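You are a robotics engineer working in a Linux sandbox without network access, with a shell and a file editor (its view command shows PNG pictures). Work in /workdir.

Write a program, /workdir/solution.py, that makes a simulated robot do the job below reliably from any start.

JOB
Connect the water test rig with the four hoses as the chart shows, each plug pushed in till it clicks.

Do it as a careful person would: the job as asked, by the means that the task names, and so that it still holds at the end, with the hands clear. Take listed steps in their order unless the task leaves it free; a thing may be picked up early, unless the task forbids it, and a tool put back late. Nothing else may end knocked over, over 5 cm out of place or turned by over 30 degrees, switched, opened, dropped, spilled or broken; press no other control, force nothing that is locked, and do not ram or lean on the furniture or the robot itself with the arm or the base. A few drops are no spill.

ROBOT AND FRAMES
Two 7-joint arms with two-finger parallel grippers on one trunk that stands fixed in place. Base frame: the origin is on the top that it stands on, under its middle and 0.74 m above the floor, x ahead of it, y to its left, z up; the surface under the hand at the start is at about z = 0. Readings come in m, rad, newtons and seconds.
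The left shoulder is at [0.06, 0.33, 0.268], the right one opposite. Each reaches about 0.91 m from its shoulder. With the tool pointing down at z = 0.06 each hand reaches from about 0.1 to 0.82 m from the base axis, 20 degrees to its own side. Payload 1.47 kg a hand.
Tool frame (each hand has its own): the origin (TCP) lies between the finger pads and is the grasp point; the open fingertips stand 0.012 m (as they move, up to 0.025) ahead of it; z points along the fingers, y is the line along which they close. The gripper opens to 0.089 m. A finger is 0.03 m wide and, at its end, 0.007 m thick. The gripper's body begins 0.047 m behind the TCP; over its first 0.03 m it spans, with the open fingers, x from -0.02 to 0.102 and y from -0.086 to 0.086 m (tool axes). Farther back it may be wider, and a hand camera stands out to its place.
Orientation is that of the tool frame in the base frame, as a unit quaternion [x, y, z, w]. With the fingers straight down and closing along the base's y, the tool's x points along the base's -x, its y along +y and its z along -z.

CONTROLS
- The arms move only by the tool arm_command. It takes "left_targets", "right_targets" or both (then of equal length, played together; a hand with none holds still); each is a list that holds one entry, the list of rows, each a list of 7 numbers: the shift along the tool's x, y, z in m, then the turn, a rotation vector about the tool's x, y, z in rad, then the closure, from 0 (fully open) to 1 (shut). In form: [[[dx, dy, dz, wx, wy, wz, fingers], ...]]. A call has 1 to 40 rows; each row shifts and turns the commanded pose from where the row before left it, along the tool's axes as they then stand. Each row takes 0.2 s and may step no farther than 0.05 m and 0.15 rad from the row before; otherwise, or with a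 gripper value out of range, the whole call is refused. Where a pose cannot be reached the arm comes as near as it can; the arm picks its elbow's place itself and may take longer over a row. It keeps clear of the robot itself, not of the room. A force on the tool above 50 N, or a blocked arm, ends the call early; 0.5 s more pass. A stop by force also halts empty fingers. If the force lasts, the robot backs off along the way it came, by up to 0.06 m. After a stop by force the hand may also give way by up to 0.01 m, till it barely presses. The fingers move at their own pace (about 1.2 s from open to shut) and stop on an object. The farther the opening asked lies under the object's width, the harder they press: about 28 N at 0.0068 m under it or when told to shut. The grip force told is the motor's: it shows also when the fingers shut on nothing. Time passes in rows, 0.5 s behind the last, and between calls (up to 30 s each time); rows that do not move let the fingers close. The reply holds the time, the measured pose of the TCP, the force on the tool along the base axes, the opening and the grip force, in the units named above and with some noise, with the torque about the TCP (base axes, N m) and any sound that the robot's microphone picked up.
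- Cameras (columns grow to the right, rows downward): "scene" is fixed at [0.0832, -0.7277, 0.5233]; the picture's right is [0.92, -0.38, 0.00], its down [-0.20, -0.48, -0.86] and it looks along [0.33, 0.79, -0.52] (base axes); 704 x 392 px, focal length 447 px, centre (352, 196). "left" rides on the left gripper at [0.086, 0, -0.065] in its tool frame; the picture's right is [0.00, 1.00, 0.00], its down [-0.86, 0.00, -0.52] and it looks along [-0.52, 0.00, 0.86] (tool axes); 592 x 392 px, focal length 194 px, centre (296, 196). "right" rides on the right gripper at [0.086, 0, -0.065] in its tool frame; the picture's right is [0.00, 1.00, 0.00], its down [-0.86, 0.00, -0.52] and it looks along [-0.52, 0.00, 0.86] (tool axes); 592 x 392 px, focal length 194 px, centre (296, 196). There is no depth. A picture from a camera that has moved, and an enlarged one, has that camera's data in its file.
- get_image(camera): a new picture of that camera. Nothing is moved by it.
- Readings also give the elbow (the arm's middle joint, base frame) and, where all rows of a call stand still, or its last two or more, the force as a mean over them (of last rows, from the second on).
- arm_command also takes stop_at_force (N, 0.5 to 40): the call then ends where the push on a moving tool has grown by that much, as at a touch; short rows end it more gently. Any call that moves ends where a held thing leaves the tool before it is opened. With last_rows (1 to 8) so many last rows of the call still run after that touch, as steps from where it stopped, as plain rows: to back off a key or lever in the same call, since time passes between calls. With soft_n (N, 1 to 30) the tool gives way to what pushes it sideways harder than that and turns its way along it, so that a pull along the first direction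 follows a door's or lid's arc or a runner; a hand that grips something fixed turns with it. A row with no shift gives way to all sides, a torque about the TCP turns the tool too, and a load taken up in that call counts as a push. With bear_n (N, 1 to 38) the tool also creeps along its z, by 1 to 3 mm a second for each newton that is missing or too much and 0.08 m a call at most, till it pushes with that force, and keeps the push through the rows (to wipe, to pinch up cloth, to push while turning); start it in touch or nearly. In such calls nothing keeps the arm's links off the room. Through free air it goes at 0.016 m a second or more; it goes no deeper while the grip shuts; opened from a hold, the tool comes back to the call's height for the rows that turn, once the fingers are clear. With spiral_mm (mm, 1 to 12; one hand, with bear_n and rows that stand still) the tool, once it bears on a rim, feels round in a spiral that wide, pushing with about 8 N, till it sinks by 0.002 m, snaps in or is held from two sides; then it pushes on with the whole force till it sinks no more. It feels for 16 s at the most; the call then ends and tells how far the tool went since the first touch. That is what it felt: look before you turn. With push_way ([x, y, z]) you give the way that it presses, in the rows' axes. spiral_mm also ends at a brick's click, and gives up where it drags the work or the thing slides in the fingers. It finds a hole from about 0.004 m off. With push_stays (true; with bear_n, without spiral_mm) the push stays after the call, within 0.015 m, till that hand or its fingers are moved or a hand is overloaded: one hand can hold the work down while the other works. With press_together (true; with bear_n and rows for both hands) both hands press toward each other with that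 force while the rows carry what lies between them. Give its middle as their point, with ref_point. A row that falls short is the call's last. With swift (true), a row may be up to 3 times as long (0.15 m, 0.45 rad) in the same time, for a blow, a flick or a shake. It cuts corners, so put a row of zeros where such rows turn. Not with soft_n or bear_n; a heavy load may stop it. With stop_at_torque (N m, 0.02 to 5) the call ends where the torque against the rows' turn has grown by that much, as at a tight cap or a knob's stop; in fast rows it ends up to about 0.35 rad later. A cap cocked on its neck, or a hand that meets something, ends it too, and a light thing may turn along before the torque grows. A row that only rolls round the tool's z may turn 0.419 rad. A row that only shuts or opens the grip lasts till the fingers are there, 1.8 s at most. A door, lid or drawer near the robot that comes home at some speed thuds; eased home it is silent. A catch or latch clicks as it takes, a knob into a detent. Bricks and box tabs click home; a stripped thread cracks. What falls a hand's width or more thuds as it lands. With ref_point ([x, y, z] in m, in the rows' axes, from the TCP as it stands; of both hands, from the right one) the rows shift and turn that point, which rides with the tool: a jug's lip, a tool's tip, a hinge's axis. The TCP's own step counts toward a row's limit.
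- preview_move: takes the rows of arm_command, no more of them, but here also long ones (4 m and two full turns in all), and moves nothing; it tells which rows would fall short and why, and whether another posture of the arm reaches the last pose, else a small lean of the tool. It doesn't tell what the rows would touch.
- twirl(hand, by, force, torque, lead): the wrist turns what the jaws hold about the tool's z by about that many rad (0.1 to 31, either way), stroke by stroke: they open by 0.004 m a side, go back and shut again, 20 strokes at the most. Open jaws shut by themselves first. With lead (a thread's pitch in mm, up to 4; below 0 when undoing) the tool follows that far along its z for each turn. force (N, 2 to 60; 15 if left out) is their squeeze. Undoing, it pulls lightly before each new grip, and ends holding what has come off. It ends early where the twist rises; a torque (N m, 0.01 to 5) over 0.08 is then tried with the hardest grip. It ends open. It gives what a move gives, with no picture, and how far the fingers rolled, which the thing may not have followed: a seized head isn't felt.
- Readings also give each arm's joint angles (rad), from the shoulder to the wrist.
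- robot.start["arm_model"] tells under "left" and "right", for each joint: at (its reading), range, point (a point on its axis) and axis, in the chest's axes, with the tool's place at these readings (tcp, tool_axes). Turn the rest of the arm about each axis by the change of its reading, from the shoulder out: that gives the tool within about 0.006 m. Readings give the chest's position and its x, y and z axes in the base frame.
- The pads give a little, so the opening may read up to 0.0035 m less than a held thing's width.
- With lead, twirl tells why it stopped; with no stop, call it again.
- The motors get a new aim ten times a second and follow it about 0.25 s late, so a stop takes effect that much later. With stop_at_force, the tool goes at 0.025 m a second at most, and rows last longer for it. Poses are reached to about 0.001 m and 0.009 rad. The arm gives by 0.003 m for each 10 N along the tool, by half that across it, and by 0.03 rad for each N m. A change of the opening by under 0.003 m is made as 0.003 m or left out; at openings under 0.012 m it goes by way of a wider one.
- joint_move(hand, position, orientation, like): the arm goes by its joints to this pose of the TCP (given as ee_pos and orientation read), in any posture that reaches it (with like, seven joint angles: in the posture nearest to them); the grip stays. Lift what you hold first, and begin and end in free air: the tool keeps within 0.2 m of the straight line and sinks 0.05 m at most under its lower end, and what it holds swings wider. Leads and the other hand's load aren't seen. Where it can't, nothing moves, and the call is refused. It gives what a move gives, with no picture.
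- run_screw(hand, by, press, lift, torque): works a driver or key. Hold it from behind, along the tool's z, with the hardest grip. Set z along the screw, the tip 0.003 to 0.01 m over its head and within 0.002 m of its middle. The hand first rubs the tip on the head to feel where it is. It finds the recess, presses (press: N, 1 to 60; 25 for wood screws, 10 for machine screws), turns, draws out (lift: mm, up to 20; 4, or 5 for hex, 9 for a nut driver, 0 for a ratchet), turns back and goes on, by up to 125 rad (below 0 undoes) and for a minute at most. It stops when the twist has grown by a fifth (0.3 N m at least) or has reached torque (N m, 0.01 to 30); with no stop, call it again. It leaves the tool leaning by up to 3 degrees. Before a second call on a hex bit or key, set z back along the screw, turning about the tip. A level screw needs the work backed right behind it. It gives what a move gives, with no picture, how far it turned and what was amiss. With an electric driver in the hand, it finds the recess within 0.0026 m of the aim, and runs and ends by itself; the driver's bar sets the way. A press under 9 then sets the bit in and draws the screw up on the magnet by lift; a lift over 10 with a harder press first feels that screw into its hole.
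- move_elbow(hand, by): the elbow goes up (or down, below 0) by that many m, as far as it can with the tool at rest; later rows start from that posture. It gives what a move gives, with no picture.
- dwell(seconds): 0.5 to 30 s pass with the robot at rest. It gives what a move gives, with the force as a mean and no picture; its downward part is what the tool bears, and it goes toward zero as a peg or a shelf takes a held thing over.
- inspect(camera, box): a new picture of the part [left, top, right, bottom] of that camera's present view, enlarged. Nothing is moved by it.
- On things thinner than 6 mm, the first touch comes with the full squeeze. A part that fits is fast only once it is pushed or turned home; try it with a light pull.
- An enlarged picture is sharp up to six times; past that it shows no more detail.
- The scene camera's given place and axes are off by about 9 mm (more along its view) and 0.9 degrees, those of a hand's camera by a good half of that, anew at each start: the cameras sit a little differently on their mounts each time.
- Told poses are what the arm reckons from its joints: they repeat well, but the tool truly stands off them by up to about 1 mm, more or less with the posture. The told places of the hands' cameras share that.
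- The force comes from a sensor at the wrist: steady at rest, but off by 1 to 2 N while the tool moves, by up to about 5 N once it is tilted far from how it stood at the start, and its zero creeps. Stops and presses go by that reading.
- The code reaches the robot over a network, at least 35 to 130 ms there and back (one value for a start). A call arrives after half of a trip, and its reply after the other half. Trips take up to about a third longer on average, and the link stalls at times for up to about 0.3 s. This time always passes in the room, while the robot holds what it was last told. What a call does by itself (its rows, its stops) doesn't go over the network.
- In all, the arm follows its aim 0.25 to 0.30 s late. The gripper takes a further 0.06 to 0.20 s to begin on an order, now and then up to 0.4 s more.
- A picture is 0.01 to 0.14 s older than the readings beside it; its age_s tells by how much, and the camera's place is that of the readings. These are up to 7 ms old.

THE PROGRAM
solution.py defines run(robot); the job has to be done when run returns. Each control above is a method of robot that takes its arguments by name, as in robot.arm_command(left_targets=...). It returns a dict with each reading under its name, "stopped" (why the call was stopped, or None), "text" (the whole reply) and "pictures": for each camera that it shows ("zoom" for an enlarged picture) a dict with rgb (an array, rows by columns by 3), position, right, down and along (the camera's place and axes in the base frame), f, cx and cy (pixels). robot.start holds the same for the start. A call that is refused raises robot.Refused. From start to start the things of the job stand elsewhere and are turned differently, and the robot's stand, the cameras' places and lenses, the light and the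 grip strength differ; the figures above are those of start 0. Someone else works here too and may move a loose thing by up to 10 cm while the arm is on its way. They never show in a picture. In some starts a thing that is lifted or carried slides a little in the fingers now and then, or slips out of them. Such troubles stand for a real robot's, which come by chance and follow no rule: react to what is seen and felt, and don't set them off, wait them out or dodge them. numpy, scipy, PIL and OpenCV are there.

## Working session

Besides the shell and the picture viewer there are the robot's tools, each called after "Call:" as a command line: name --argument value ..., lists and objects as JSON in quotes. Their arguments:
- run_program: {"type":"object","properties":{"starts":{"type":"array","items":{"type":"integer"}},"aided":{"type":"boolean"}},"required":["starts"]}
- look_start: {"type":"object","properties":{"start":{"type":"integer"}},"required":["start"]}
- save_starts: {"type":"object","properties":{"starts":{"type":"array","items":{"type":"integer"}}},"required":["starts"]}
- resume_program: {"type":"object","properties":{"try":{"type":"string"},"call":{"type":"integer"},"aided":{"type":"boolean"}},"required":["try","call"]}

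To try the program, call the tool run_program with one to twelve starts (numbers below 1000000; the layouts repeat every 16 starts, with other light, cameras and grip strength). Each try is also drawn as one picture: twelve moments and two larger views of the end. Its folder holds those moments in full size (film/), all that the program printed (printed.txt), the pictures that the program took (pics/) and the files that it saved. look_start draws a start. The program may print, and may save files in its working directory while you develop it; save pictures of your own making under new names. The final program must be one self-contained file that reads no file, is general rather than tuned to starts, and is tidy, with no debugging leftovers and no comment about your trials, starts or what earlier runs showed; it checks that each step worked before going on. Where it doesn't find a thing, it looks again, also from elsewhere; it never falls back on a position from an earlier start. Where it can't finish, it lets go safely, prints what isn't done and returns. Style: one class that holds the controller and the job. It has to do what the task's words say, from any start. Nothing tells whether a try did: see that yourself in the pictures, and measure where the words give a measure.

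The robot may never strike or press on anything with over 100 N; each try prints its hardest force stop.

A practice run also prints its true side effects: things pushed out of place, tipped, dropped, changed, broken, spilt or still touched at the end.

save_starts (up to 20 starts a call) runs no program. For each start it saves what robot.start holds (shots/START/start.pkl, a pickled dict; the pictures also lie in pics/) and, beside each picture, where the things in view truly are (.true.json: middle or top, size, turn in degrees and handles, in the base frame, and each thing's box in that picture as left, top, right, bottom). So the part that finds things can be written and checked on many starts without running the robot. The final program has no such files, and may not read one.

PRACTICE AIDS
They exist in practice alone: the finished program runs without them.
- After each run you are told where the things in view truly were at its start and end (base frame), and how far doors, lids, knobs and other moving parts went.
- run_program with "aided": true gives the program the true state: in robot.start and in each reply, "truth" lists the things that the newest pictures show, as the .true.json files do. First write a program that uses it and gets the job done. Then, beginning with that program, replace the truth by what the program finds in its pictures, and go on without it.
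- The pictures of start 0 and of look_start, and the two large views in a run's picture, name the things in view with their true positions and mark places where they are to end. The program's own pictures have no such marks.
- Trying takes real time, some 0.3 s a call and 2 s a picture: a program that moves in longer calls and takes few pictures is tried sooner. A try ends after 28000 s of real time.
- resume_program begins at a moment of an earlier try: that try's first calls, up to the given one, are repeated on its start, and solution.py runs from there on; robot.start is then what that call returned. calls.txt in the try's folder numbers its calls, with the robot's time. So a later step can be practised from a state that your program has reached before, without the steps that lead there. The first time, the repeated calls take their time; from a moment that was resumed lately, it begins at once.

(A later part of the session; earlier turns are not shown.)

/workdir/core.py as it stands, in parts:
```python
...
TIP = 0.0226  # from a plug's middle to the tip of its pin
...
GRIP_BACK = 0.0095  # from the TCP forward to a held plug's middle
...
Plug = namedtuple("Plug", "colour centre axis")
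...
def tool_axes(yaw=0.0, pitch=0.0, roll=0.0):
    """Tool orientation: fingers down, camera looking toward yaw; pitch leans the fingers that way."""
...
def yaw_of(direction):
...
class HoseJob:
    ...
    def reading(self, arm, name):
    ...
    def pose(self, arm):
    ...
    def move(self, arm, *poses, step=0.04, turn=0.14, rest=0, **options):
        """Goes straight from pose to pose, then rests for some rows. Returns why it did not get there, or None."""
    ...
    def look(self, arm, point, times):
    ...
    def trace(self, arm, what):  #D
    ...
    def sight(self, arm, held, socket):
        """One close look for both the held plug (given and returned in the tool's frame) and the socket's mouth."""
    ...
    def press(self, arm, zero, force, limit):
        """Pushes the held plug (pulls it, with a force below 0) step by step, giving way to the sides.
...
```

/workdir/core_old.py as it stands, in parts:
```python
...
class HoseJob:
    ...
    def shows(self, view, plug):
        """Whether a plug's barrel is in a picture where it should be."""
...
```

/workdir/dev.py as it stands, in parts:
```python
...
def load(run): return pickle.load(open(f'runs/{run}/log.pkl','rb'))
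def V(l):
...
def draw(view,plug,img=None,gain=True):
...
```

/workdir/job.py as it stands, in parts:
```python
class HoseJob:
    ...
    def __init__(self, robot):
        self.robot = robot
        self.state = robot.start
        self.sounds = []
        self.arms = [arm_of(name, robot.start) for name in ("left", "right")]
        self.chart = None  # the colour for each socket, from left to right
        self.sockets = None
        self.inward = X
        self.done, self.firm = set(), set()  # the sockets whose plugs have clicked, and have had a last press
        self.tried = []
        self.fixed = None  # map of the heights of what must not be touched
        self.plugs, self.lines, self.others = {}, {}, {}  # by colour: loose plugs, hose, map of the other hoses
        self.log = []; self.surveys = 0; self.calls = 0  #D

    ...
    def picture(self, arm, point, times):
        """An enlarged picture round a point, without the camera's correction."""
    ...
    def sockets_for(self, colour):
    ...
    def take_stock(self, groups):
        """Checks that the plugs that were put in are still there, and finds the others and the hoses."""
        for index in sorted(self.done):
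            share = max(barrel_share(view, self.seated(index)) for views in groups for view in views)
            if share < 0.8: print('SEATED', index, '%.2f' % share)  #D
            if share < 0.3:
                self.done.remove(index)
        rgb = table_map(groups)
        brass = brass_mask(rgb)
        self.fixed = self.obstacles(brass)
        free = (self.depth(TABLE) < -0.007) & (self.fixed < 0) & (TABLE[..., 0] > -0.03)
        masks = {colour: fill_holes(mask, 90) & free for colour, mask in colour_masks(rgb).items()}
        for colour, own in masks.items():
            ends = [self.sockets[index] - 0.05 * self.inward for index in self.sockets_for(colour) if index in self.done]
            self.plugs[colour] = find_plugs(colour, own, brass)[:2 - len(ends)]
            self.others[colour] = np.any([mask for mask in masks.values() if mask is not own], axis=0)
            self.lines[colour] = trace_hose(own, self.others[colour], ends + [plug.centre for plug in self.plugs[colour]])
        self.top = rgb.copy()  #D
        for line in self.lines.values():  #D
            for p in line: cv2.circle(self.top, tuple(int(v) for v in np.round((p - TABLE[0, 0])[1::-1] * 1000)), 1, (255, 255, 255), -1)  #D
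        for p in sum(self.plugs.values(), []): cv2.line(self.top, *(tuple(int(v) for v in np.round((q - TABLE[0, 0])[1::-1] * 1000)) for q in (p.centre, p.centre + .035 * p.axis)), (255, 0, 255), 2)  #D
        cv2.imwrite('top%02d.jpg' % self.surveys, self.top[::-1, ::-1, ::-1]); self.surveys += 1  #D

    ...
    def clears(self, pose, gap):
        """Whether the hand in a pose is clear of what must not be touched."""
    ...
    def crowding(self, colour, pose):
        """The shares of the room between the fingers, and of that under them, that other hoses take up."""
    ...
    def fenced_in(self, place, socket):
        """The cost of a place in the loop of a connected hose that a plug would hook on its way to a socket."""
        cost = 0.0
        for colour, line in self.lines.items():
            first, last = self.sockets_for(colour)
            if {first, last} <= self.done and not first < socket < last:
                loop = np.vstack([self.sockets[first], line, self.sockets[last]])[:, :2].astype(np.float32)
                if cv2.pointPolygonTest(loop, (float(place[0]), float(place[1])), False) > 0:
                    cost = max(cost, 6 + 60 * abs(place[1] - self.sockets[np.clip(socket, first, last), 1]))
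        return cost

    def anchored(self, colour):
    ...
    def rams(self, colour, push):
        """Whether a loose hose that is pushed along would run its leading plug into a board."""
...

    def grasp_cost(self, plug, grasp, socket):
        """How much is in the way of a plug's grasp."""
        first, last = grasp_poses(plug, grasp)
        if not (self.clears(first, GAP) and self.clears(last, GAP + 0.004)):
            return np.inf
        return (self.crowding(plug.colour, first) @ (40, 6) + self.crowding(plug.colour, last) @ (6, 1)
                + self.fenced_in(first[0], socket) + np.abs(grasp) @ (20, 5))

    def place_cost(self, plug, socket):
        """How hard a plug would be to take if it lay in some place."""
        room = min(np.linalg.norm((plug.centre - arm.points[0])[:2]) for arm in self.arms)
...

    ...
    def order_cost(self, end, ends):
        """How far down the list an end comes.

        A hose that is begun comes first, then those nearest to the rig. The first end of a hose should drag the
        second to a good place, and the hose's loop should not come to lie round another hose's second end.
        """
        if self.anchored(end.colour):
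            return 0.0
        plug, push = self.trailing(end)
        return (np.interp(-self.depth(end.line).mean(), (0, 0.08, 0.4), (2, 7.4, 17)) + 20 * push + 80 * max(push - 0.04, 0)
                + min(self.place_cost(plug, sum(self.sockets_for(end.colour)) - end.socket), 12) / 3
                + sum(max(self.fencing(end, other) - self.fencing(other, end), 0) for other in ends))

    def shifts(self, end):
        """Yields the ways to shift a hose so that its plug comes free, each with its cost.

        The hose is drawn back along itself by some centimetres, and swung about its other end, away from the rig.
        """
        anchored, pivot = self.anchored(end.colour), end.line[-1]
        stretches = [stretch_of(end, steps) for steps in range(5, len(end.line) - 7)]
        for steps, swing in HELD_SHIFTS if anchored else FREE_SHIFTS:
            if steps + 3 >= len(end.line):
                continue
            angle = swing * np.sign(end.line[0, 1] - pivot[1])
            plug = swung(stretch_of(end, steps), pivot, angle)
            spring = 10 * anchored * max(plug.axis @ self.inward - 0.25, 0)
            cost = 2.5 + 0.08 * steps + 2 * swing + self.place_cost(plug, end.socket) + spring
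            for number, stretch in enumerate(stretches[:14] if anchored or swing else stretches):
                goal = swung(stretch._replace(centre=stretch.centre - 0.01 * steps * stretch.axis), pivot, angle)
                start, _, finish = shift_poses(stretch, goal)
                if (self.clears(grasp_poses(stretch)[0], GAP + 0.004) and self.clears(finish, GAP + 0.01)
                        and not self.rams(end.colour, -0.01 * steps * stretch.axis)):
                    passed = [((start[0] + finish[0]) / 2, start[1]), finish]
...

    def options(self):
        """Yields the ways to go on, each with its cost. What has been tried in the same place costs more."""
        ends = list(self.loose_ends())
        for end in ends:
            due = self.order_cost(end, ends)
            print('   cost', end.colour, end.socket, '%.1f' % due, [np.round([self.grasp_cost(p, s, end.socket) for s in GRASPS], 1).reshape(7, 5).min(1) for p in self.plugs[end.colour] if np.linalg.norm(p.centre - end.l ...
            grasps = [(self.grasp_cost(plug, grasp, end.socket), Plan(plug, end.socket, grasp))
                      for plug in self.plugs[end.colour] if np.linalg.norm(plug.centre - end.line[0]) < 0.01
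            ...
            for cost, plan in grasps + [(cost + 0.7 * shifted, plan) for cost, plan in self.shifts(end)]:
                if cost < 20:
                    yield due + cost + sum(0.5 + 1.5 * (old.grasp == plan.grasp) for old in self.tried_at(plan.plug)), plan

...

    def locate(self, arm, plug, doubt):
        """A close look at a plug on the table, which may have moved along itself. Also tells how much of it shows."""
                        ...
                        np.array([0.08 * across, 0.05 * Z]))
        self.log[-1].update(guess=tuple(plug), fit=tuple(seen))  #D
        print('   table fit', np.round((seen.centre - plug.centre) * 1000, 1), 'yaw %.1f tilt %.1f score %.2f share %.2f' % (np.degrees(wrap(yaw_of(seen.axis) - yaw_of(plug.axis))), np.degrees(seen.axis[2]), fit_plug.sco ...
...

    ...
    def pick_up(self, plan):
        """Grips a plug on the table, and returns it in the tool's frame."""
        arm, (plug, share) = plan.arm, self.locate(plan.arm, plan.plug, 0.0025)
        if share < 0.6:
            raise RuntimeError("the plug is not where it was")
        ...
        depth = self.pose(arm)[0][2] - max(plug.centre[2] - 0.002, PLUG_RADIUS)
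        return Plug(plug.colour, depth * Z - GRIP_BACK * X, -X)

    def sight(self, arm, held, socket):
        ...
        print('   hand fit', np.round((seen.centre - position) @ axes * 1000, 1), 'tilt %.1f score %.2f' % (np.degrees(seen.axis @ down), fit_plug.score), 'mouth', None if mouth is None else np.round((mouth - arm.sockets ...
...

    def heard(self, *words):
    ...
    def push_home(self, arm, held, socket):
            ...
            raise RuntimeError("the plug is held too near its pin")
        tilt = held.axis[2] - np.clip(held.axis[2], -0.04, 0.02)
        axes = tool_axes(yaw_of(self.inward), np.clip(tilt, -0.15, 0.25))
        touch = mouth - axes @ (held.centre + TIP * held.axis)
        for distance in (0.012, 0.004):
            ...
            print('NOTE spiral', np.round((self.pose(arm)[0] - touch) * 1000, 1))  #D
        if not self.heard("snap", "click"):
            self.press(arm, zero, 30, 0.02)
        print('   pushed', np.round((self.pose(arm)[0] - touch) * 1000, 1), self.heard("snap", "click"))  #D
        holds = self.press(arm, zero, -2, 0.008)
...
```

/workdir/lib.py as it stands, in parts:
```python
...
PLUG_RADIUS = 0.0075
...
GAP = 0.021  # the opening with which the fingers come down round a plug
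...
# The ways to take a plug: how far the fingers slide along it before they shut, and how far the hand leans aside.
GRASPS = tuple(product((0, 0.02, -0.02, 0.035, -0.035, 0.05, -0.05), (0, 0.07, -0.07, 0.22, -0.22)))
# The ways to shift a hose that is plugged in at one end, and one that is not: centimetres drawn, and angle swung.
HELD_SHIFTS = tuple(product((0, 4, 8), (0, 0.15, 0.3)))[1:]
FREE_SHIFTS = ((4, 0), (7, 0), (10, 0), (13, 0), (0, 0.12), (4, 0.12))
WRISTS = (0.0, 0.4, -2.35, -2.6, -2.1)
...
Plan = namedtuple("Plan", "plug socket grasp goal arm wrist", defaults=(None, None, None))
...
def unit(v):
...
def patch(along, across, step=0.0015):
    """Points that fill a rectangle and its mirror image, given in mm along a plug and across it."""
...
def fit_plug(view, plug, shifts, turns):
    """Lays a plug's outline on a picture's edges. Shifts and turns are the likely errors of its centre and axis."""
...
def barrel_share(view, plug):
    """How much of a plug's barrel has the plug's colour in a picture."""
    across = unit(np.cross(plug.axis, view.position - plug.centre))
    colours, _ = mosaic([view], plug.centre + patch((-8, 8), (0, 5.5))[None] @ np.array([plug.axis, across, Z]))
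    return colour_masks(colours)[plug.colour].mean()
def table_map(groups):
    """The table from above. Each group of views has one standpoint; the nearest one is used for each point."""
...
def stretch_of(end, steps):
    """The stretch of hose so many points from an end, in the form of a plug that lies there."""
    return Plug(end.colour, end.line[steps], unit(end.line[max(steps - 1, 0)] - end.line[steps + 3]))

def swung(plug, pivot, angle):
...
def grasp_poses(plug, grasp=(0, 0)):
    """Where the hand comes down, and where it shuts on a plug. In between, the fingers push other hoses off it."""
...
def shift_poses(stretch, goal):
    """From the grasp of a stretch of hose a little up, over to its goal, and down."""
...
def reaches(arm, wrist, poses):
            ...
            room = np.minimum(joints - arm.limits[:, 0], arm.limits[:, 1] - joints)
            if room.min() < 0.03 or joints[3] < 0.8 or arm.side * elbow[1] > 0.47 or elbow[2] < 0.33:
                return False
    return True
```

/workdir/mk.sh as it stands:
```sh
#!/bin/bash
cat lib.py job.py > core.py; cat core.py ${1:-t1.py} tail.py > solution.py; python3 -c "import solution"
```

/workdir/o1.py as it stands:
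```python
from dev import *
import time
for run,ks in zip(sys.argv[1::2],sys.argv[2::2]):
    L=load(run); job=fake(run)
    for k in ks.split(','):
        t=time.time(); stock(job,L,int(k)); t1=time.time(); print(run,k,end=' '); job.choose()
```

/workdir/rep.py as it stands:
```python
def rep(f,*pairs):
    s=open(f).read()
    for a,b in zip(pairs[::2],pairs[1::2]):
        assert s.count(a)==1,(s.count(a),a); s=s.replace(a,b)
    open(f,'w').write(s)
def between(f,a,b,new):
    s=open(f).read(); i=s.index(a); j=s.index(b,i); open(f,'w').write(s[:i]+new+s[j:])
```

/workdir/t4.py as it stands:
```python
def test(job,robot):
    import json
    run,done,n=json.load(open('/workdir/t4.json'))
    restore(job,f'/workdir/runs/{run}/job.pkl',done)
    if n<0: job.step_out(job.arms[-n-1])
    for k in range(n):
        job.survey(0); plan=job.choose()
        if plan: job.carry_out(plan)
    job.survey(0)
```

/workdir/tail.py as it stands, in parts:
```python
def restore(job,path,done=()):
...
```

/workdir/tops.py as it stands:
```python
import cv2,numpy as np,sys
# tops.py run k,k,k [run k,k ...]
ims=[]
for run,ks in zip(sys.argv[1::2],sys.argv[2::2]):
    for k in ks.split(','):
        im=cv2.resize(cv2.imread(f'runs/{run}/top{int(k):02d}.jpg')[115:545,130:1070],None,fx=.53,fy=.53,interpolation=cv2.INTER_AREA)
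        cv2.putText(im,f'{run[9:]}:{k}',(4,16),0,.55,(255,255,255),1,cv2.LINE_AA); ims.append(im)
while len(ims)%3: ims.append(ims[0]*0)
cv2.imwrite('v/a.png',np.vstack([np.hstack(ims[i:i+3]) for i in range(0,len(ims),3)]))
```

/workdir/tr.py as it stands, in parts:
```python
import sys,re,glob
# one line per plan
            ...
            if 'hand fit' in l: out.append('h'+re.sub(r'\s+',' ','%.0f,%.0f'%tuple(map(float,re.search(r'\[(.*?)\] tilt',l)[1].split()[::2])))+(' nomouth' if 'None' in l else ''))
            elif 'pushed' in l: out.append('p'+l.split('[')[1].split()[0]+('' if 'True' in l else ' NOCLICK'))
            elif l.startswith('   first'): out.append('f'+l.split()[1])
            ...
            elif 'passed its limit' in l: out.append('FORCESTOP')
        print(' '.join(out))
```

```bash
cd /workdir && sed -i "s/elif 'pushed' in l/elif l.startswith('   pushed')/" tr.py && python3 - <<'EOF'
from rep import *
rep('tr.py',"        print(' '.join(out))","""        s=' '.join(out); m=re.fullmatch(r'(\\d+) (\\w)\\w+ \\[[^]]*\\] (S\\d) .*@\\d+ (down\\S+ )?h\\S+ f\\S+ p\\S+',s)
        print(*((m[1]+m[2]+m[3],) if m and not os.environ.get('ALL') else (s+'\\n',)),end=' ')""","import sys,re,glob","import sys,re,glob,os")
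EOF
python3 tr.py runs/028_start42 | tail -2;  python3 tr.py runs/028_start4[3-7]; python3 tops.py 028_start42 0,2,4,5,6,9,17,21,25; python3 ex.py 028_start41 4 16 34 | sed -E 's/move.*err \[[^]]*\]//; s/gap .*//' | tr '\n' ';'; echo;  python3 ex.py 028_start41 5 16 36 | sed -E 's/move.*err \[[^]]*\]//; s/gap [.0-9]*//' | tr '\n' ';'
```

```text
 20 red [119 69 88] S5 lean0.07 L c0.4 @647 h-10,19 f7.1 p12.9 Not done: no further plug could be pushed home. Not connected, counted from the left: sock
 == 028_start43
0 yellow [336 -236 -89] S6 comb20 lean0.22 R c6.9 @92 dragged 1.0 h-13,24 f8.2 p14.3
 1 yellow [303 114 66] S2 comb-20 L c0.5 @137 dragged 3.8 h-10,18 f6.4 p9.2 NOCLICK h-10,18 f7.8 p13.3
 2bS0 3 blue [222 18 -79] [189 115 -87] S3 R c13.2 @254 down0,0,5
 4bS3 5 red [198 -266 -88] [194 -166 -88] S7 Rf c13.5 @317
 6rS7 7rS5 8gS1 9 green [122 -184 -101] S4 Rf c0.0 @470 h-13,21 f10.1 p15.5 0.1/1 0.1/2 0.4/1 0.0/-1 0.1/-1 0.1/-3 0.4/-3 0.2/-3 ALL
 == 028_start44
0 yellow [305 -215 -93] S6 lean-0.22 R c7.4 @96 FAIL stopped in row 3 (right hand): the force on the tool changed by as mu
 1 yellow [308 -217 -96] S6 comb20 lean-0.07 Rf c7.0 @119 dragged 1.6 h-12,20 f7.9 p13.8
 2yS2 3rS7 4rS5 5 blue [305 87 98] S0 L c8.6 @293 h-15,14 nomouth f18.5 p21.8 NOCLICK h-14,14 nomouth f21.4 p22.1 NOCLICK FAIL the fingers do not hold what they should thud
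 6 blue [318 -49 -87] S3 R c6.7 @394 h-10,24 f5.5 p10.9 NOCLICK h-8,18 f9.2 p14.8
 7bS0 8gS1 9 green [201 -145 -88] [123 -95 -105] S4 R c3.2 @549
 10 green [106 -162 -104] S4 Rf c0.3 @569 h-12,19 f7.7 p13.5 0.1/-3 0.2/-2 0.2/-3 0.2/-2 0.1/-1 0.1/-0 0.4/0 0.1/-3 ALL
 == 028_start45
0yS6 1yS2 2bS0 3bS3 4 green [120 195 100] S1 Lf c18.2 @257 FAIL the hand fell short
 5gS1 6gS4 7rS5 8 red [240 -302 -51] [171 -231 -68] S7 Rf c8.7 @404
 9 red [219 -274 -55] [173 -209 -55] S7 Rf c10.2 @426
 10 red [150 -219 -127] [189 -115 -144] S7 Rf c5.3 @448
 11 red [150 -194 -92] [158 -63 -109] S7 Rf c15.9 @470
 12 red [83 -189 -109] [93 -82 -126] S7 Rf c6.3 @492 FAIL the hand fell short
 13 red [93 -161 -125] [119 -66 -142] S7 Rf c7.2 @509
 14 red [0 -168 -136] S7 comb20 lean-0.07 Rf c0.8 @531 FAIL the hand fell short
 15 red [0 -168 -137] S7 comb50 Rf c1.5 @548 dragged 0.7 down3,3,-0 FAIL the hand fell short
 16 red [-2 -172 -137] S7 comb35 lean-0.07 Rf c2.2 @575 dragged 0.8 down27,23,6 FAIL the fingers did not get down
 17 red [-2 -172 -139] S7 comb50 lean-0.07 Rf c2.9 @598 dragged 0.1 down27,25,-0 FAIL the fingers did not get down
 18 red [-3 -170 -137] S7 comb20 lean-0.07 Rf c4.2 @621 FAIL the hand fell short
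 19 red [-3 -170 -137] S7 comb50 Rf c5.0 @638 dragged 0.8 down4,4,0 h-17,19 f7.2 p13. 0.7/0 0.2/1 0.3/-1 0.0/0 0.1/-0 0.6/-0 0.1/0 0.1/-3 ALL
 == 028_start46
0rS7 1rS5 2bS0 3bS3 4gS1 5gS4 6yS6 7 yellow [314 118 65] S2 comb20 L c0.5 @407 dragged 3.8 h-14,18 f1.0 spiral [ 8.1 -0.3  2.6] p13.4 0.1/3 0.2/0 0.1/0 0.2/-0 0.0/-0 0.7/0 -0.2/0 -0.1/-1 ALL
 == 028_start47
0yS6 1 yellow [301 110 62] S2 comb-35 L c1.0 @135 dragged 15.4 h-12,19 f2.2 spiral [ 7.7 -0.1  3.3] p9.3 NOCLICK h-11,20 f7.3 p13.4
 2bS0 3bS3 4rS7 5rS5 6gS1 7 green [153 -197 -96] S4 Rf c0.0 @420 h-11,20 f6.5 p12.4 0.2/2 0.1/2 0.2/-0 0.1/0 0.1/0 0.3/1 0.3/-1 0.1/-1 ALL
 425 551.1 l  [.3402 .1022 .0577] F [-.1 .1 -.4] ;426 552.2 l  [.3424 .1025 .0575] F [.0 .1 -.6] ;427 553.3 l  [.3447 .1026 .0576] F [-.2 .3 -.6] ;428 554.4 l  [.3462 .1019 .0577] F [-2.9 -1.1 .5] ;429 555.5 l  [.3474 .1017 .0576] F [-5.0 -.2 1.0] ;430 556.4 l  [.3478 .1017 .058] F [-6.3 .0 -.4] ;431 557.3 l  [.3494 .1017 .0577] F [-4.7 .3 .8] ;432 558.2 l  [.3499 .1017 .0579] F [-6.3 .3 -.4] ;433 559.1 l  [.3502 .1016 .0578] F [-6.6 .3 -.3] ;434 56.0 l  [.3505 .1017 .0578] F [-8.4 -.5 .3] ;first 7.2;435 561.1 l  [.351 .1016 .058] F [-11.9 .5 1.5] ;436 562.2 l  [.3518 .102 .0582] F [-16.4 .7 2.7] ;437 563.3 l  [.3521 .102 .0584] F [-19.8 2.0 1.7] ;438 564.4 l  [.3525 .1018 .0582] F [-23.6 .9 .5] ;439 565.5 l  [.3528 .1018 .0584] F [-27.9 .7 1.5] ;440 566.4 l  [.3529 .1018 .0584] F [-29.1 1.1 -.6] ;441 567.3 l  [.353 .1019 .0585] F [-29.7 -.5 -.6] ;
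544 713.1 r  [.3382 .1021 .0566] F [-.1 .0 -.4] ;545 714.2 r  [.3406 .1024 .0567] F [.0 .3 -.4] ;546 715.3 r  [.3438 .1028 .0566] F [-.2 .1 -.5] ;547 716.4 r  [.3445 .1023 .0573] F [-2.8 .0 1.6] ;548 717.6 r  [.3462 .1026 .0578] F [-5.2 -1.7 1.0] ;549 718.6 r  [.3468 .1024 .0577] F [-6.3 -1.5 1.2] ;550 719.5 r  [.3469 .1024 .0578] F [-6.6 -1.6 -.2] ;551 720.4 r  [.3485 .1023 .0578] F [-5.3 -.8 -1.1] ;552 721.3 r  [.3486 .1022 .0578] F [-5.2 .3 -1.2] ;553 722.2 r  [.3494 .1022 .058] F [-7.4 -1.0 -.1] ;first 6.8;554 723.3 r  [.35 .1022 .0578] F [-10.6 -2.3 .4] ;555 724.4 r  [.3506 .1024 .0579] F [-14.8 -3.3 1.5] ;556 725.5 r  [.3511 .1024 .058] F [-18.6 -3.8 2.2] ;557 726.6 r  [.355 .1023 .0579] F [-11.6 -.3 -5.0]  ['heard: snap'];pushed [12.4 .2 1.1] True;558 727.7 r  [.355 .1023 .0578] F [-10.2 .6 .1] ;559 728.8 r  [.3549 .1023 .0577] F [-6.8 .3 -.4] ;560 729.9 r  [.3548 .1022 .0576] F [-2.5 2.1 -1.9] ;561 731.0 r  [.3548 .1022 .0575] F [.9 2.7 -2.7] ;
```

View /workdir/v/a.png

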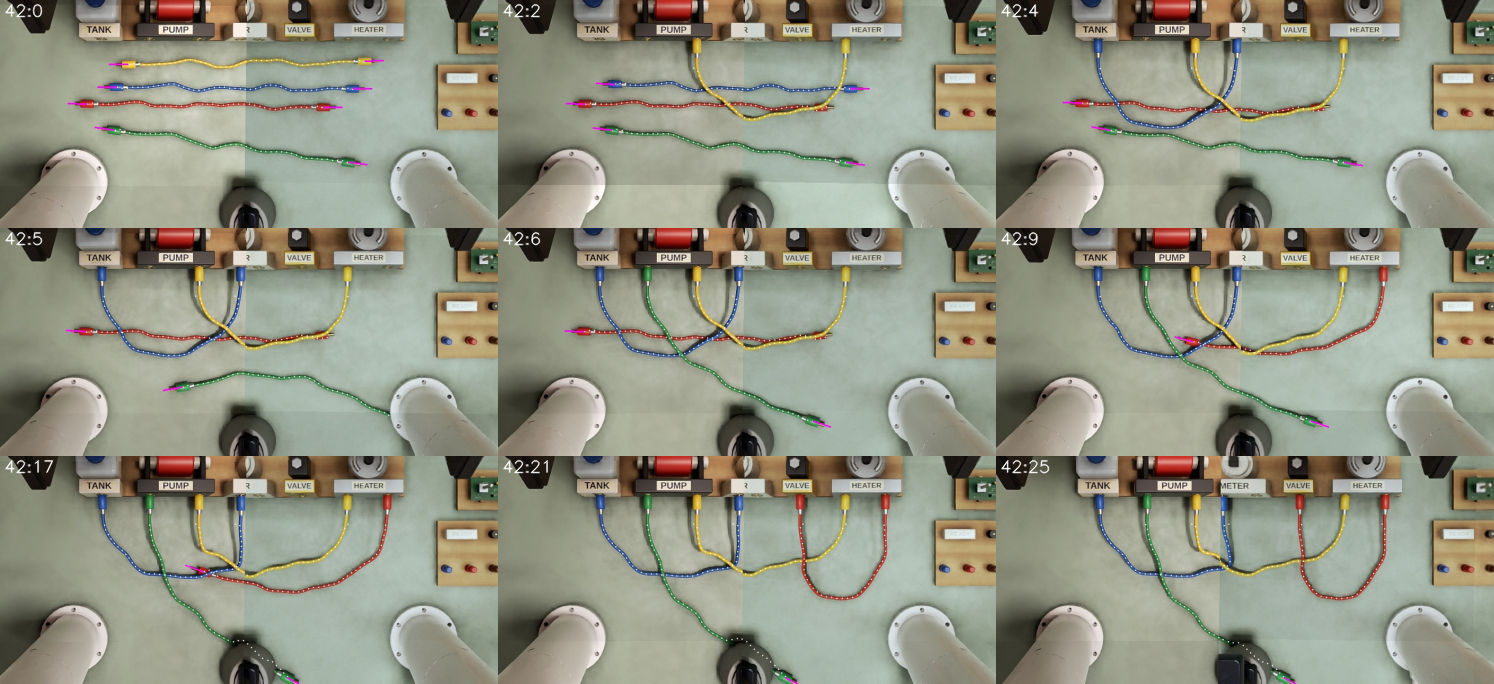

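```bash
cd /workdir && python3 ex.py 028_start41 4 0 20 | grep -B1 -m1 'hand fit' | cut -c1-100; grep -h -A0 'hand fit' runs/028_start44/trace.txt | sed -n 6,9p; grep -h 'hand fit' runs/02[68]*/trace.txt | sed 's/.*score //; s/ .*//' | sort -n | head -12 | tr '\n' ' '; grep -h -o "row [0-9]* (.* hand)[^']*out of reach[^']*\|[^']*out of reach[^']*" runs/028_start45/trace.txt | cut -c1-200 | head -4; python3 o1.py 028_start45 2,7,8 028_start42 6 | grep -v -e ' plug ' | sed 's/array//; s/, / /g' | cut -c1-100; python3 tops.py 028_start45 2,7,8 028_start44 0,5,6; python3 - <<'EOF'
from dev import *
L=load('028_start44'); ls=[l for l in L if l['survey']==6 and l['tag'] in('locate','sight')][:2]
L=load('028_start41'); ls+=[l for l in L if l['survey']==5 and l['tag']=='sight'][:1]+[l for l in L if l['survey']==6 and l['tag']=='sight'][:1]
a=cv2.imread('v/a.png'); b=np.hstack([draw(V(l),Plug(*l['fit']))[:392,:592] if 0 else cv2.resize(draw(V(l),Plug(*l['fit'])),(480,318))[:,53:426] for l in ls])[...,::-1]
cv2.imwrite('v/a.png',np.vstack([a,cv2.resize(b,(a.shape[1],318))]))
EOF
```

```text
422 548.0 l move 8 [15] err [-.6 -.1 -.1] [.3206 .1017 .056] F [-.3 .0 -.4] gap .0147
hand fit [-9.2 -.5 19.3] tilt 1.8 score .68 mouth [-.4 -. ]
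--
   hand fit [-9.7  0.7 17.4] tilt 0.7 score 0.68 mouth [-0.1  0.3] 
--
   hand fit [-14.7  -0.6  14.5] tilt 9.4 score 0.36 mouth None 
0.36 0.36 0.50 0.56 0.56 0.57 0.58 0.58 0.59 0.61 0.61 0.63     262 335.4 l move 11 [] err [ 3.2 -3.4  1. ] [0.125, 0.1819, 0.091] F [0.1, -0.1, 0.2] gap 0.0208 J [ 0.01 -0.53  0.85  2.83 -2.57 -0.77  2.04] Ey 0.291 ["left hand out of reach, approached as far 
    414 603.7 r move 24 [7] err [ 63.  -68.5   6.5] [0.2309, -0.2909, 0.0345] F [0.2, -0.2, 0.0] gap 0.0056 J [-1.25 -0.26  1.24  2.81 -2.57 -0.48  0.37] Ey -0.26 ["right hand out of reach, approached
    497 782.7 r move 11 [] err [15.7 10.7  5.1] [0.1018, -0.1693, 0.0951] F [0.0, -0.1, -0.2] gap 0.0204 J [ 0.09 -0.57  0.89  2.82 -2.52 -0.81  2.15] Ey -0.302 ["right hand out of reach, approached a
    536 861.4 r move 15 [] err [17.2  4.6  2.6] [0.0426, -0.1473, 0.0926] F [0.3, -0.5, 0.1] gap 0.0208 J [ 0.07 -0.88  1.08  2.87 -2.17 -1.05  2.52] Ey -0.299 ["right hand out of reach, approached as
028_start45 2    cost red 5 40.0 [([0.  0.4 3.8 0.7 4.1 1.  2. ])]
   cost red 7 10.1 [([inf inf inf inf inf inf inf])]
   cost green 1 18.3 [([0.  0.4 5.  0.7 5.3 1.  1.7])]
   cost green 4 26.2 [([0.  0.4 2.7 0.7 2.9 1.  1.2])]
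   cost blue 0 14.1 [([0.  0.4 4.2 0.7 4.5 1.  2.4])]
   cost blue 3 30.5 [([0.  0.4 2.4 0.7 2.8 1.  1.5])]
PLAN blue [268 185 90] socket 0   L cost 14.1 call 0
028_start45 7    cost red 5 37.2 [([0.  0.4 3.7 0.7 4.4 1.3 2.1])]
   cost red 7 10.1 [([inf inf inf inf inf inf inf])]
PLAN red [286 348 94] socket 5   L cost 37.2 call 0
028_start45 8    cost red 7 0.0 [([inf inf inf inf inf inf inf])]
PLAN red [240 -302 -51] [171 -231 -68] socket 7   Rf cost 8.7 call 0
028_start42 6    cost red 5 34.4 [([0.  0.4 4.6 1.5 4.9 8.2 2. ])]
   cost red 7 11.9 []
   cost green 4 0.0 [([inf inf inf inf inf inf inf])]
PLAN red [196 -14 -97] [167 29 -103] socket 7   R cost 27.2 call 0
```

View /workdir/v/a.png

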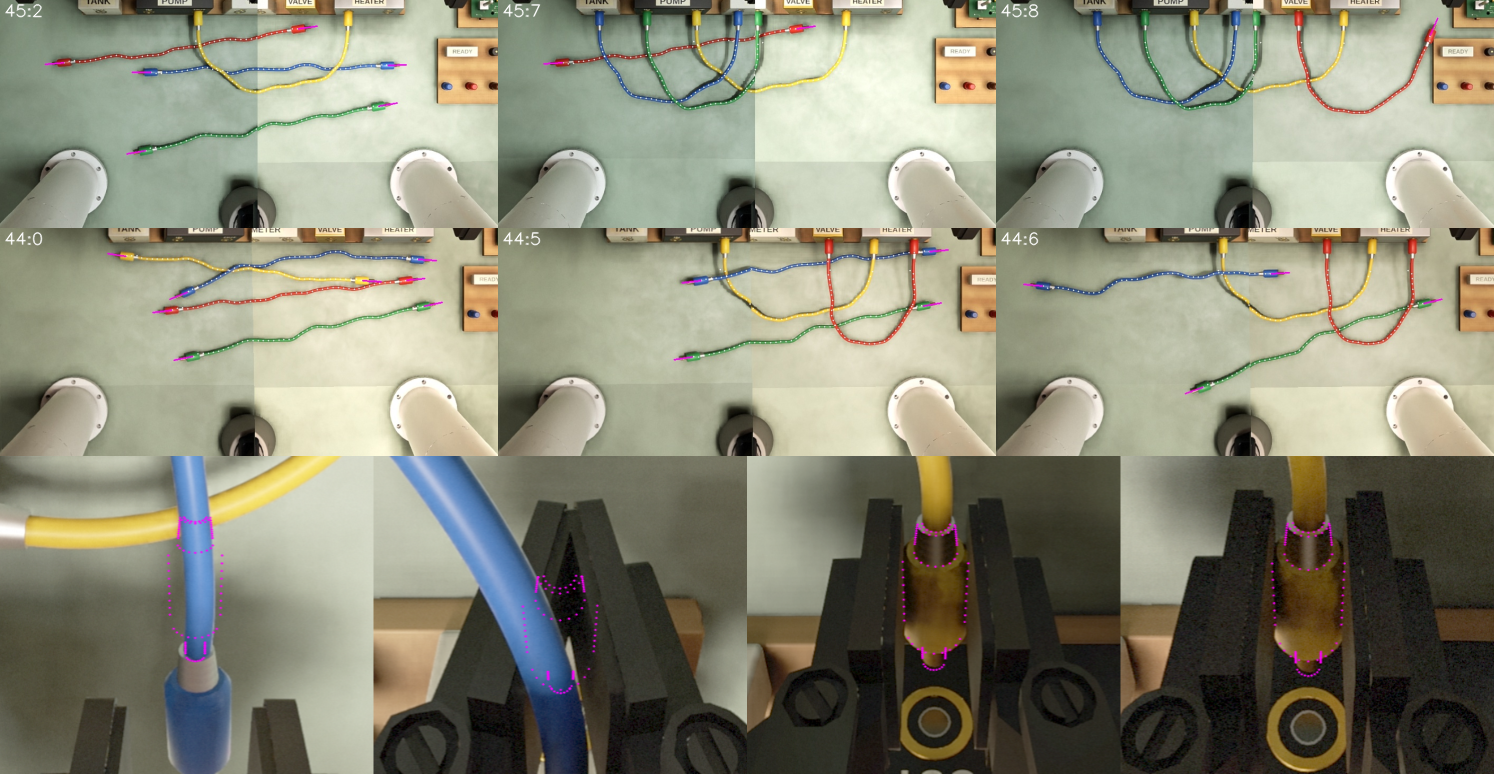

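```bash
cd /workdir && cat > t5.py <<'EOF'
def test(job,robot):
    restore(job,f'/workdir/runs/028_start41/job.pkl')
    arm=job.arms[0]; zero=job.reading(arm,'contact_force'); socket=2
    held,mouth=job.sight(arm,Plug('yellow',.0193*Z-GRIP_BACK*X,-X),socket)
    def truth(tag):
        job.look(arm,job.sockets[socket],4)
        p,a=job.pose(arm); job.move(arm,rest=3)
        for t in job.log[-1]['truth']:
            if t['name']=='yellow hose plug' and np.linalg.norm(t['centre']-p)<0.05: print('TRUTH',tag,t['centre'],t['tilt'],p[0],job.reading(arm,'contact_force'),job.reading(arm,'moment'),job.sounds)
    truth('ready')
    for yaw,pitch in ((0,0),(0.06,0),(-0.06,0),(0,0.06),(0,-0.06),(0.12,0),(-0.12,0),(0,0.12),(0,-0.12)):
        axes=tool_axes(yaw_of(job.inward)+yaw,pitch); touch=mouth-axes@(held.centre+TIP*held.axis)
        for d in (0.012,0.004): job.move(arm,(touch-d*job.inward,axes),step=0.004,stop_at_force=10)
        job.sounds.clear()
        job.press(arm,zero,7,0.022)
        if (job.pose(arm)[0]-touch)[0]>0.003: job.press(arm,zero,26,0.022)
        truth((yaw,pitch))
        job.press(arm,zero,-18,0.015)
EOF
./mk.sh t5.py; python3 - <<'EOF'
import re,glob,numpy as np
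np.set_printoptions(precision=2,suppress=True)
ok,bad=[],[]
for f in glob.glob('runs/0[12]*/trace.txt'):
    for l in open(f):
        m=re.search(r'J \[(.*?)\]',l)
        if m and ' move ' in l:
            J=[float(v) for v in m[1].split()]
            (bad if 'out of reach' in l else ok).append(J)
            if 'out of reach' in l: why=l.split('out of reach')[1][:160]
ok,bad=np.array(ok),np.array(bad); print(bad[:,3:].T); print(why)
for s in (ok[ok[:,4]<-1],ok[ok[:,4]>-1]): print(np.unique(s[s[:,3]>2.77][:,3:].round(2)//[.02,.5,.3,.5]*[.02,.5,.3,.5],axis=0)[-14:].T)
EOF
```

```text
Traceback (most recent call last):
  File "<stdin>", line 8, in <module>
ValueError: could not convert string to float: '-0.028,'
```

Call:
resume_program --try "028_start41" --call 422 --aided true

```text
start 41: the program ran to its end; ended at 824 s after 262 calls; force stops 0; side effects: hr yellow hose a is still touched; picture: runs/029_start41/film.png
truly, at the start (base frame, m): blue hose middle [0.308, -0.046, 0.004]; blue hose plug middle [0.273, 0.176, 0.008], turned -169.0 degrees; blue hose plug middle [0.344, -0.268, 0.008], turned 14.0 degrees; green hose middle [0.19, 0.055, 0.006]; green hose plug middle [0.176, 0.277, 0.007], turned 178.0 degrees; green hose plug middle [0.253, -0.158, 0.007], turned -149.0 degrees; yellow hose middle [0.328, 0.072, 0.004]; yellow hose plug middle [0.308, 0.295, 0.008], turned -173.0 degrees; yellow hose plug middle [0.347, -0.152, 0.008], turned 10.0 degrees; red hose middle [0.216, 0.033, 0.004]; red hose plug middle [0.255, 0.253, 0.008], turned -4.0 degrees; red hose plug middle [0.159, -0.184, 0.008], turned -5.0 degrees; hose chart middle [0.603, -0.06, 0.133], turned -86.0 degrees; blue button middle [0.243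, -0.37, 0.019], turned -90.0 degrees; display module middle [0.307, -0.397, 0.015], turned -90.0 degrees; red button middle [0.243, -0.415, 0.019], turned -90.0 degrees
truly, at the end (base frame, m): blue hose middle [0.305, -0.046, 0.004]; blue hose plug middle [0.261, 0.174, 0.008], turned -121.0 degrees; blue hose plug middle [0.342, -0.268, 0.008], turned -175.0 degrees; green hose middle [0.19, 0.055, 0.006]; green hose plug middle [0.177, 0.277, 0.008], turned 176.0 degrees; green hose plug middle [0.253, -0.158, 0.008], turned -152.0 degrees; yellow hose middle [0.261, -0.046, 0.032]; yellow hose plug middle [0.344, 0.102, 0.04], turned -8.0 degrees; yellow hose plug middle [0.365, -0.187, 0.038], turned 91.0 degrees; red hose middle [0.214, 0.033, 0.004]; red hose plug middle [0.256, 0.254, 0.008], turned -11.0 degrees; red hose plug middle [0.159, -0.184, 0.008], turned 123.0 degrees; hose chart middle [0.603, -0.06, 0.133], turned -86.0 degrees; display module middle [0.307, -0.397, 0.015], turned -90.0 degrees; blue button middle [0.243, -0.37, 0.019], turned -90.0 degrees; red button middle [0.243, -0.415, 0.019], turned -90.0 degrees
```

```bash
cd /workdir && grep -e TRUTH -e 'hand fit' runs/029_start41/trace.txt
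```

```text
   hand fit [-9.5 -0.5 19.6] tilt 1.6 score 0.71 mouth [-0.1 -0. ] [(array([-9.3,  0. , 19. ]), 87)]
TRUTH ready [0.33, 0.102, 0.037] 87 0.3207 [-0.4  0.1 -0.4] [-0.04 -0.06  0.02] []
TRUTH (0, 0) [0.361, 0.102, 0.04] 85 0.3522 [-27.1   0.    0.5] [-0.01  0.36  0.02] []
TRUTH (0.06, 0) [0.36, 0.101, 0.04] 85 0.3521 [-27.5   0.5   0.8] [0.   0.46 0.05] []
TRUTH (-0.06, 0) [0.361, 0.103, 0.039] 86 0.3523 [-27.2   0.3   1.4] [-0.01  0.45  0.02] []
TRUTH (0, 0.06) [0.365, 0.102, 0.038] 90 0.3558 [-9.4 -0.6 -2.3] [-0.08  0.22  0.02] ['heard: snap']
TRUTH (0, -0.06) [0.359, 0.102, 0.041] 82 0.3521 [-26.8   0.3   2.3] [-0.03  0.44  0.03] []
TRUTH (0.12, 0) [0.359, 0.1, 0.04] 86 0.3512 [-27.9   1.3   0.4] [-0.02  0.53  0.1 ] []
TRUTH (-0.12, 0) [0.359, 0.105, 0.04] 85 0.3511 [-26.8   0.5   0.9] [0.01 0.47 0.  ] []
TRUTH (0, 0.12) [0.365, 0.102, 0.037] 93 0.354 [-14.2   0.1   0.1] [-0.11  0.34  0.  ] ['heard: snap']
TRUTH (0, -0.12) [0.359, 0.102, 0.042] 78 0.3531 [-27.3   0.5   0.3] [0.1  0.47 0.03] []
```

```bash
cd /workdir && python3 - <<'EOF'
import re,glob,numpy as np,cv2
np.set_printoptions(precision=2,suppress=True,linewidth=150)
ok,bad=[],[]
for f in glob.glob('runs/02*/trace.txt')+glob.glob('runs/016*/trace.txt'):
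    for l in open(f):
        m=re.search(r'J \[(.*?)\]',l)
        if m and ' move ' in l:
            J=[float(v) for v in m[1].split()]
            (bad if 'out of reach' in l else ok).append(J)
            if 'out of reach' in l: why=l.split('out of reach')[1][:160]
ok,bad=np.array(ok),np.array(bad); print(bad[:,3:].T); print(why)
for s in (ok[ok[:,4]<-1],ok[ok[:,4]>-1]): print(np.unique(s[s[:,3]>2.77][:,3:].round(2)//[.02,.5,.3,.5]*[.02,.5,.3,.5],axis=0)[-14:].T)
a=cv2.imread('start0/pics/000_scene.png'); cv2.imwrite('v/a.png',a[:,:450])
EOF
```

```text
[[ 2.83  2.81  2.82  2.87  2.93  2.84  2.9   2.84  2.84  2.84  2.92  2.92  2.86  2.93  2.84  2.93  2.93  2.91  1.81  2.95  2.82  2.82  2.83]
 [-2.57 -2.57 -2.52 -2.17 -1.94 -2.26 -2.06 -2.21 -2.37 -2.37 -1.98 -1.97 -2.21 -1.9  -3.   -3.04 -3.04 -2.86 -2.16 -2.98 -2.53 -2.53 -2.59]
 [-0.77 -0.48 -0.81 -1.05 -0.81 -0.98 -0.86 -1.12 -0.48 -0.48 -0.69 -0.69 -1.02 -0.89 -0.18 -0.22 -0.22 -0.18 -1.23 -0.16 -0.5  -0.5  -0.77]
 [ 2.04  0.37  2.15  2.52  2.76  2.94  2.87  2.93  3.06  3.06  2.62  2.62  2.48  2.76 -1.06 -1.03 -1.03 -1.35  3.06 -1.3   2.36  2.36  2.14]]
, approached as far as the arm can: row 10 (row 10: the arm would meet the robot's body; short by 0.005 m and 0.052 rad)"]

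[[ 2.9   2.9   2.9   2.9   2.92  2.92  2.92  2.92  2.92  2.92  2.92  2.94  2.94  2.94]
 [-2.   -2.   -2.   -2.   -3.   -2.   -2.   -2.   -2.   -2.   -2.   -3.   -3.   -3.  ]
 [-1.2  -1.2  -0.9  -0.9  -0.6  -1.2  -1.2  -1.2  -1.2  -0.9  -0.6  -0.6  -0.6  -0.3 ]
 [ 1.    1.5   1.    2.5  -2.    0.5   1.    1.5   2.    2.5   0.5  -2.   -1.5  -2.  ]]
[[ 3.1   3.1   3.1   3.12  3.12  3.12  3.12  3.12  3.12  3.12  3.12  3.14  3.14  3.16]
 [ 0.    0.5   0.5  -0.5  -0.5  -0.    0.    0.    0.5   0.5   0.5   0.    0.    0.  ]
 [ 0.6   0.6   0.6   0.3   0.3   0.3   0.3   0.3   0.3   0.3   0.6   0.3   0.3   0.3 ]
 [-0.5  -1.    0.   -1.5  -1.   -1.5  -1.   -0.5  -1.   -0.5  -1.   -1.    0.   -1.  ]]
```

View /workdir/v/a.png

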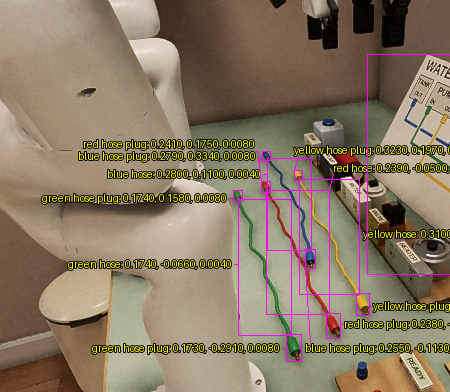

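```bash
cd /workdir && python3 - <<'EOF'
from rep import *
rep('lib.py','(0, 0.07, -0.07, 0.22, -0.22)))','(0, 0.07, -0.07, 0.22, -0.22))) + (\n    (0, 0.3), (0, -0.3))',
'HELD_SHIFTS = tuple(product((0, 4, 8), (0, 0.15, 0.3)))[1:]','HELD_SHIFTS = tuple(product((0, 4, 8), (0, 0.15, 0.3)))[1:] + ((0, -0.15), (0, -0.3))',
'(13, 0), (0, 0.12), (4, 0.12))','(13, 0), (-5, 0), (-9, 0), (0, 0.12), (4, 0.12))',
'patch((-8, 8), (0, 5.5))[None]','patch((-8, 8), (3.8, 5.5))[None]',
'''"""How much of a plug's barrel has the plug's colour in a picture."""''','''"""How much of a plug's barrel, where it is wider than a hose, has the plug's colour in a picture."""''',
'''    return Plug(end.colour, end.line[steps], unit(end.line[max(steps - 1, 0)] - end.line[steps + 3]))''',
'''    inside = max(steps, 0)
    axis = unit(end.line[max(inside - 1, 0)] - end.line[inside + 3])
    return Plug(end.colour, end.line[inside] + 0.01 * (inside - steps) * axis, axis)''',
'''            if room.min() < 0.03 or joints[3] < 0.8 or arm.side * elbow[1] > 0.47 or elbow[2] < 0.33:
''','''            folded = wrist < 0 and joints[3] > 2.8 + 0.18 * max(joints[4] + 2.5, 0)
            if folded or room.min() < 0.03 or joints[3] < 0.8 or arm.side * elbow[1] > 0.47 or elbow[2] < 0.33:
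''')
rep('job.py','''        if not (self.clears(first, GAP) and self.clears(last, GAP + 0.004)):
            return np.inf
''','''        if not (self.clears(first, GAP) and self.clears(last, GAP)):
            return np.inf
''','''                + self.fenced_in(first[0], socket) + np.abs(grasp) @ (20, 5))''','''                + 3 * (not self.clears(last, GAP + 0.004)) + np.abs(grasp) @ (20, 5)
                + (self.fenced_in(first[0], socket) if anchored else 0))''',
'def grasp_cost(self, plug, grasp, socket):\n        """How much is in the way of a plug\'s grasp."""','def grasp_cost(self, plug, grasp, socket, anchored):\n        """How much is in the way of a plug\'s grasp. Anchored means that the other end of its hose is plugged in."""',
'def place_cost(self, plug, socket):','def place_cost(self, plug, socket, anchored):',
'''        return min(self.grasp_cost(plug, grasp, socket) for grasp in GRASPS) + 200 * max(0.175 - room, 0)''',
'''        return (min(self.grasp_cost(plug, grasp, socket, anchored) for grasp in GRASPS)
                + 200 * max(0.175 - room, 0) + 60 * max(0.1 - plug.centre[0], 0))''',
'sum(self.sockets_for(end.colour)) - end.socket), 12)','sum(self.sockets_for(end.colour)) - end.socket, True), 12)',
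'self.place_cost(plug, end.socket) + spring','self.place_cost(plug, end.socket, anchored) + spring',
'2.5 + 0.08 * steps + 2 * swing','2.5 + 0.08 * abs(steps) + 2 * abs(swing)',
'self.grasp_cost(p, s, end.socket) for s in GRASPS], 1)','self.grasp_cost(p, s, end.socket, self.anchored(end.colour)) for s in GRASPS[:35]], 1)',
'grasps = [(self.grasp_cost(plug, grasp, end.socket), Plan','grasps = [(self.grasp_cost(plug, grasp, end.socket, self.anchored(end.colour)), Plan',
'6 + 60 * abs(place[1]','6 + 120 * abs(place[1]','if cost < 20:','if cost < 25:','[:200]','[:400]',
'range(5, len(end.line) - 7)]','range(5, len(end.line) - 7, 2)]')
between('job.py','            for number, stretch in enumerate(stretches[:14]','    def options','''            reach = 9 if anchored or swing else len(stretches)
            for (number, stretch), sense in product(enumerate(stretches[:reach]), (1, -1)):
                pull, stretch = -0.01 * steps * stretch.axis, stretch._replace(axis=sense * stretch.axis)
                goal = swung(stretch._replace(centre=stretch.centre + pull), pivot, angle)
                start, _, finish = shift_poses(stretch, goal)
                if (self.clears(grasp_poses(stretch)[0], GAP + 0.004) and self.clears(finish, GAP + 0.01)
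                        and not self.rams(end.colour, pull)):
                    passed = [((start[0] + finish[0]) / 2, start[1]), finish]
                    yield (cost + number / reach + self.crowding(end.colour, start) @ (40, 40)
                           + sum(self.crowding(end.colour, pose) @ (3, 3) for pose in passed),
                           Plan(stretch, end.socket, (0, 0), goal))

''')
between('job.py','    def locate',"        self.log[-1].update(guess",'''    def locate(self, arm, plug, doubt, rises=(0.0,)):
        """A close look at a plug that may have moved along itself, or lie raised. Also tells how much of it shows."""
        view, across = self.look(arm, plug.centre, 3.5), np.cross(Z, plug.axis)
        ray = min((eye - plug.centre for eye in self.eyes), key=np.linalg.norm)
        plug = max((plug._replace(centre=plug.centre + rise * ray / ray[2]) for rise in rises),
                   key=lambda guess: barrel_share(view, guess) - 12 * guess.centre[2])
        seen = fit_plug(view, plug, np.array([doubt * plug.axis, 0.002 * across, 0.002 * Z]),
                        np.array([0.08 * across, (0.05 + 4 * (plug.centre[2] - PLUG_RADIUS)) * Z]))
        if plug.centre[2] > 0.012 and rises[1:]: print('NOTE raised %.0f %.0f' % (seen.centre[2] * 1000, np.degrees(seen.axis[2])))  #D
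''')
rep('job.py','''self.locate(plan.arm, plan.plug, 0.0025)
        if share < 0.6:''','''self.locate(plan.arm, plan.plug, 0.0025, (0.0, 0.008, 0.016, 0.024, 0.032, 0.04))
        if share < 0.4:''',
'''        return Plug(plug.colour, depth * Z - GRIP_BACK * X, -X)''','''        slope = plug.axis[2] if abs(plug.axis[2]) > 0.1 else 0.0
        return Plug(plug.colour, depth * Z - GRIP_BACK * X, -unit(X + slope * Z))''',
'''        rgb = table_map(groups)
''','''        self.eyes, rgb = [views[0].position for views in groups], table_map(groups)
''','''        self.fixed = None  # map''','''        self.eyes = []  # from where the table was last seen
        self.fixed = None  # map''',
'''        return Plug(held.colour, (seen.centre - position) @ axes, seen.axis @ axes), arm.sockets[socket] if mouth is None else mouth''',
'''        if mouth is None:
            if barrel_share(view, seen) < 0.7:
                raise RuntimeError("the plug does not sit well in the fingers")
            mouth = arm.sockets[socket]
        return Plug(held.colour, (seen.centre - position) @ axes, seen.axis @ axes), mouth''',
'''        tilt = held.axis[2] - np.clip(held.axis[2], -0.04, 0.02)
        axes = tool_axes(yaw_of(self.inward), np.clip(tilt, -0.15, 0.25))
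''','''        axes = tool_axes(yaw_of(self.inward), np.clip(0.045 + 0.7 * held.axis[2], -0.15, 0.25))
''','''        if not self.heard("snap", "click"):
            self.press(arm, zero, 30, 0.02)
''','''        for angle in (0.0, 0.06, -0.12, 0.18, -0.24):
            if angle and not self.heard("snap", "click"):
                print('NOTE rock', angle)  #D
                (position, axes), turn = self.pose(arm), Rotation.from_rotvec(angle * np.cross(self.inward, Z)).as_matrix()
                pin = mouth + 0.008 * self.inward
                self.move(arm, (pin + turn @ (position - pin), turn @ axes), turn=0.025)
            if not self.heard("snap", "click"):
                self.press(arm, zero, 26 + 20 * abs(angle), 0.02)
''')
EOF
./mk.sh && time python3 o1.py 028_start42 0,2,6,9,12,21 028_start45 0,2,8 028_start44 0 026_start38 2 026_start40 2 026_start36 0| grep -e PLAN; ./mk.sh t4.py; sed -i 's/job.carry_out(plan)/job.carry_out(plan,job.shift_hose if plan.goal else job.plug_in)/' t4.py; ./mk.sh t4.py; echo '["028_start44",[2,5,6,7],2]' > t4.json;  grep -n -B12 'PLAN blue \[305' runs/028_start44/trace.txt | grep -v -e plug -e cost | cut -c1-60
```

```text
PLAN yellow [289 -219 -89] socket 6  lean0.22 Rf cost 5.9 call 0
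PLAN red [204 129 -90] [204 79 -90] socket 7   R cost 12.2 call 0
PLAN green [104 32 -128] [129 8 -119] socket 4   R cost 4.1 call 0
PLAN red [190 98 75] socket 5 comb50  L cost 2.6 call 0
PLAN green [95 43 -129] [146 -3 -112] socket 4   R cost 3.8 call 0
PLAN green [70 64 -131] [116 9 -114] socket 4   R cost 5.1 call 0
PLAN yellow [337 -257 -87] socket 6  lean0.22 R cost 9.8 call 0
PLAN blue [268 185 90] socket 0   L cost 14.1 call 0
PLAN red [255 -315 -39] [287 -322 -30] socket 7   Rf cost 11.8 call 0
PLAN yellow [305 -215 -93] socket 6  lean-0.22 R cost 7.4 call 0
PLAN yellow [319 170 69] socket 2   L cost 0.1 call 0
PLAN red [103 -47 -103] socket 7 comb50 lean-0.22 R cost 12.5 call 0
PLAN yellow [278 -307 -102] socket 6   R cost 12.7 call 0
391-    290 385.8 r swing [0.3258, -0.19, 0.36] F [0.2, 1.2,
392-    pic 110 survey
393-    pic 111 survey
394-    pic 112 survey
real	0m54.391s
user	0m53.751s
sys	0m0.895s
```

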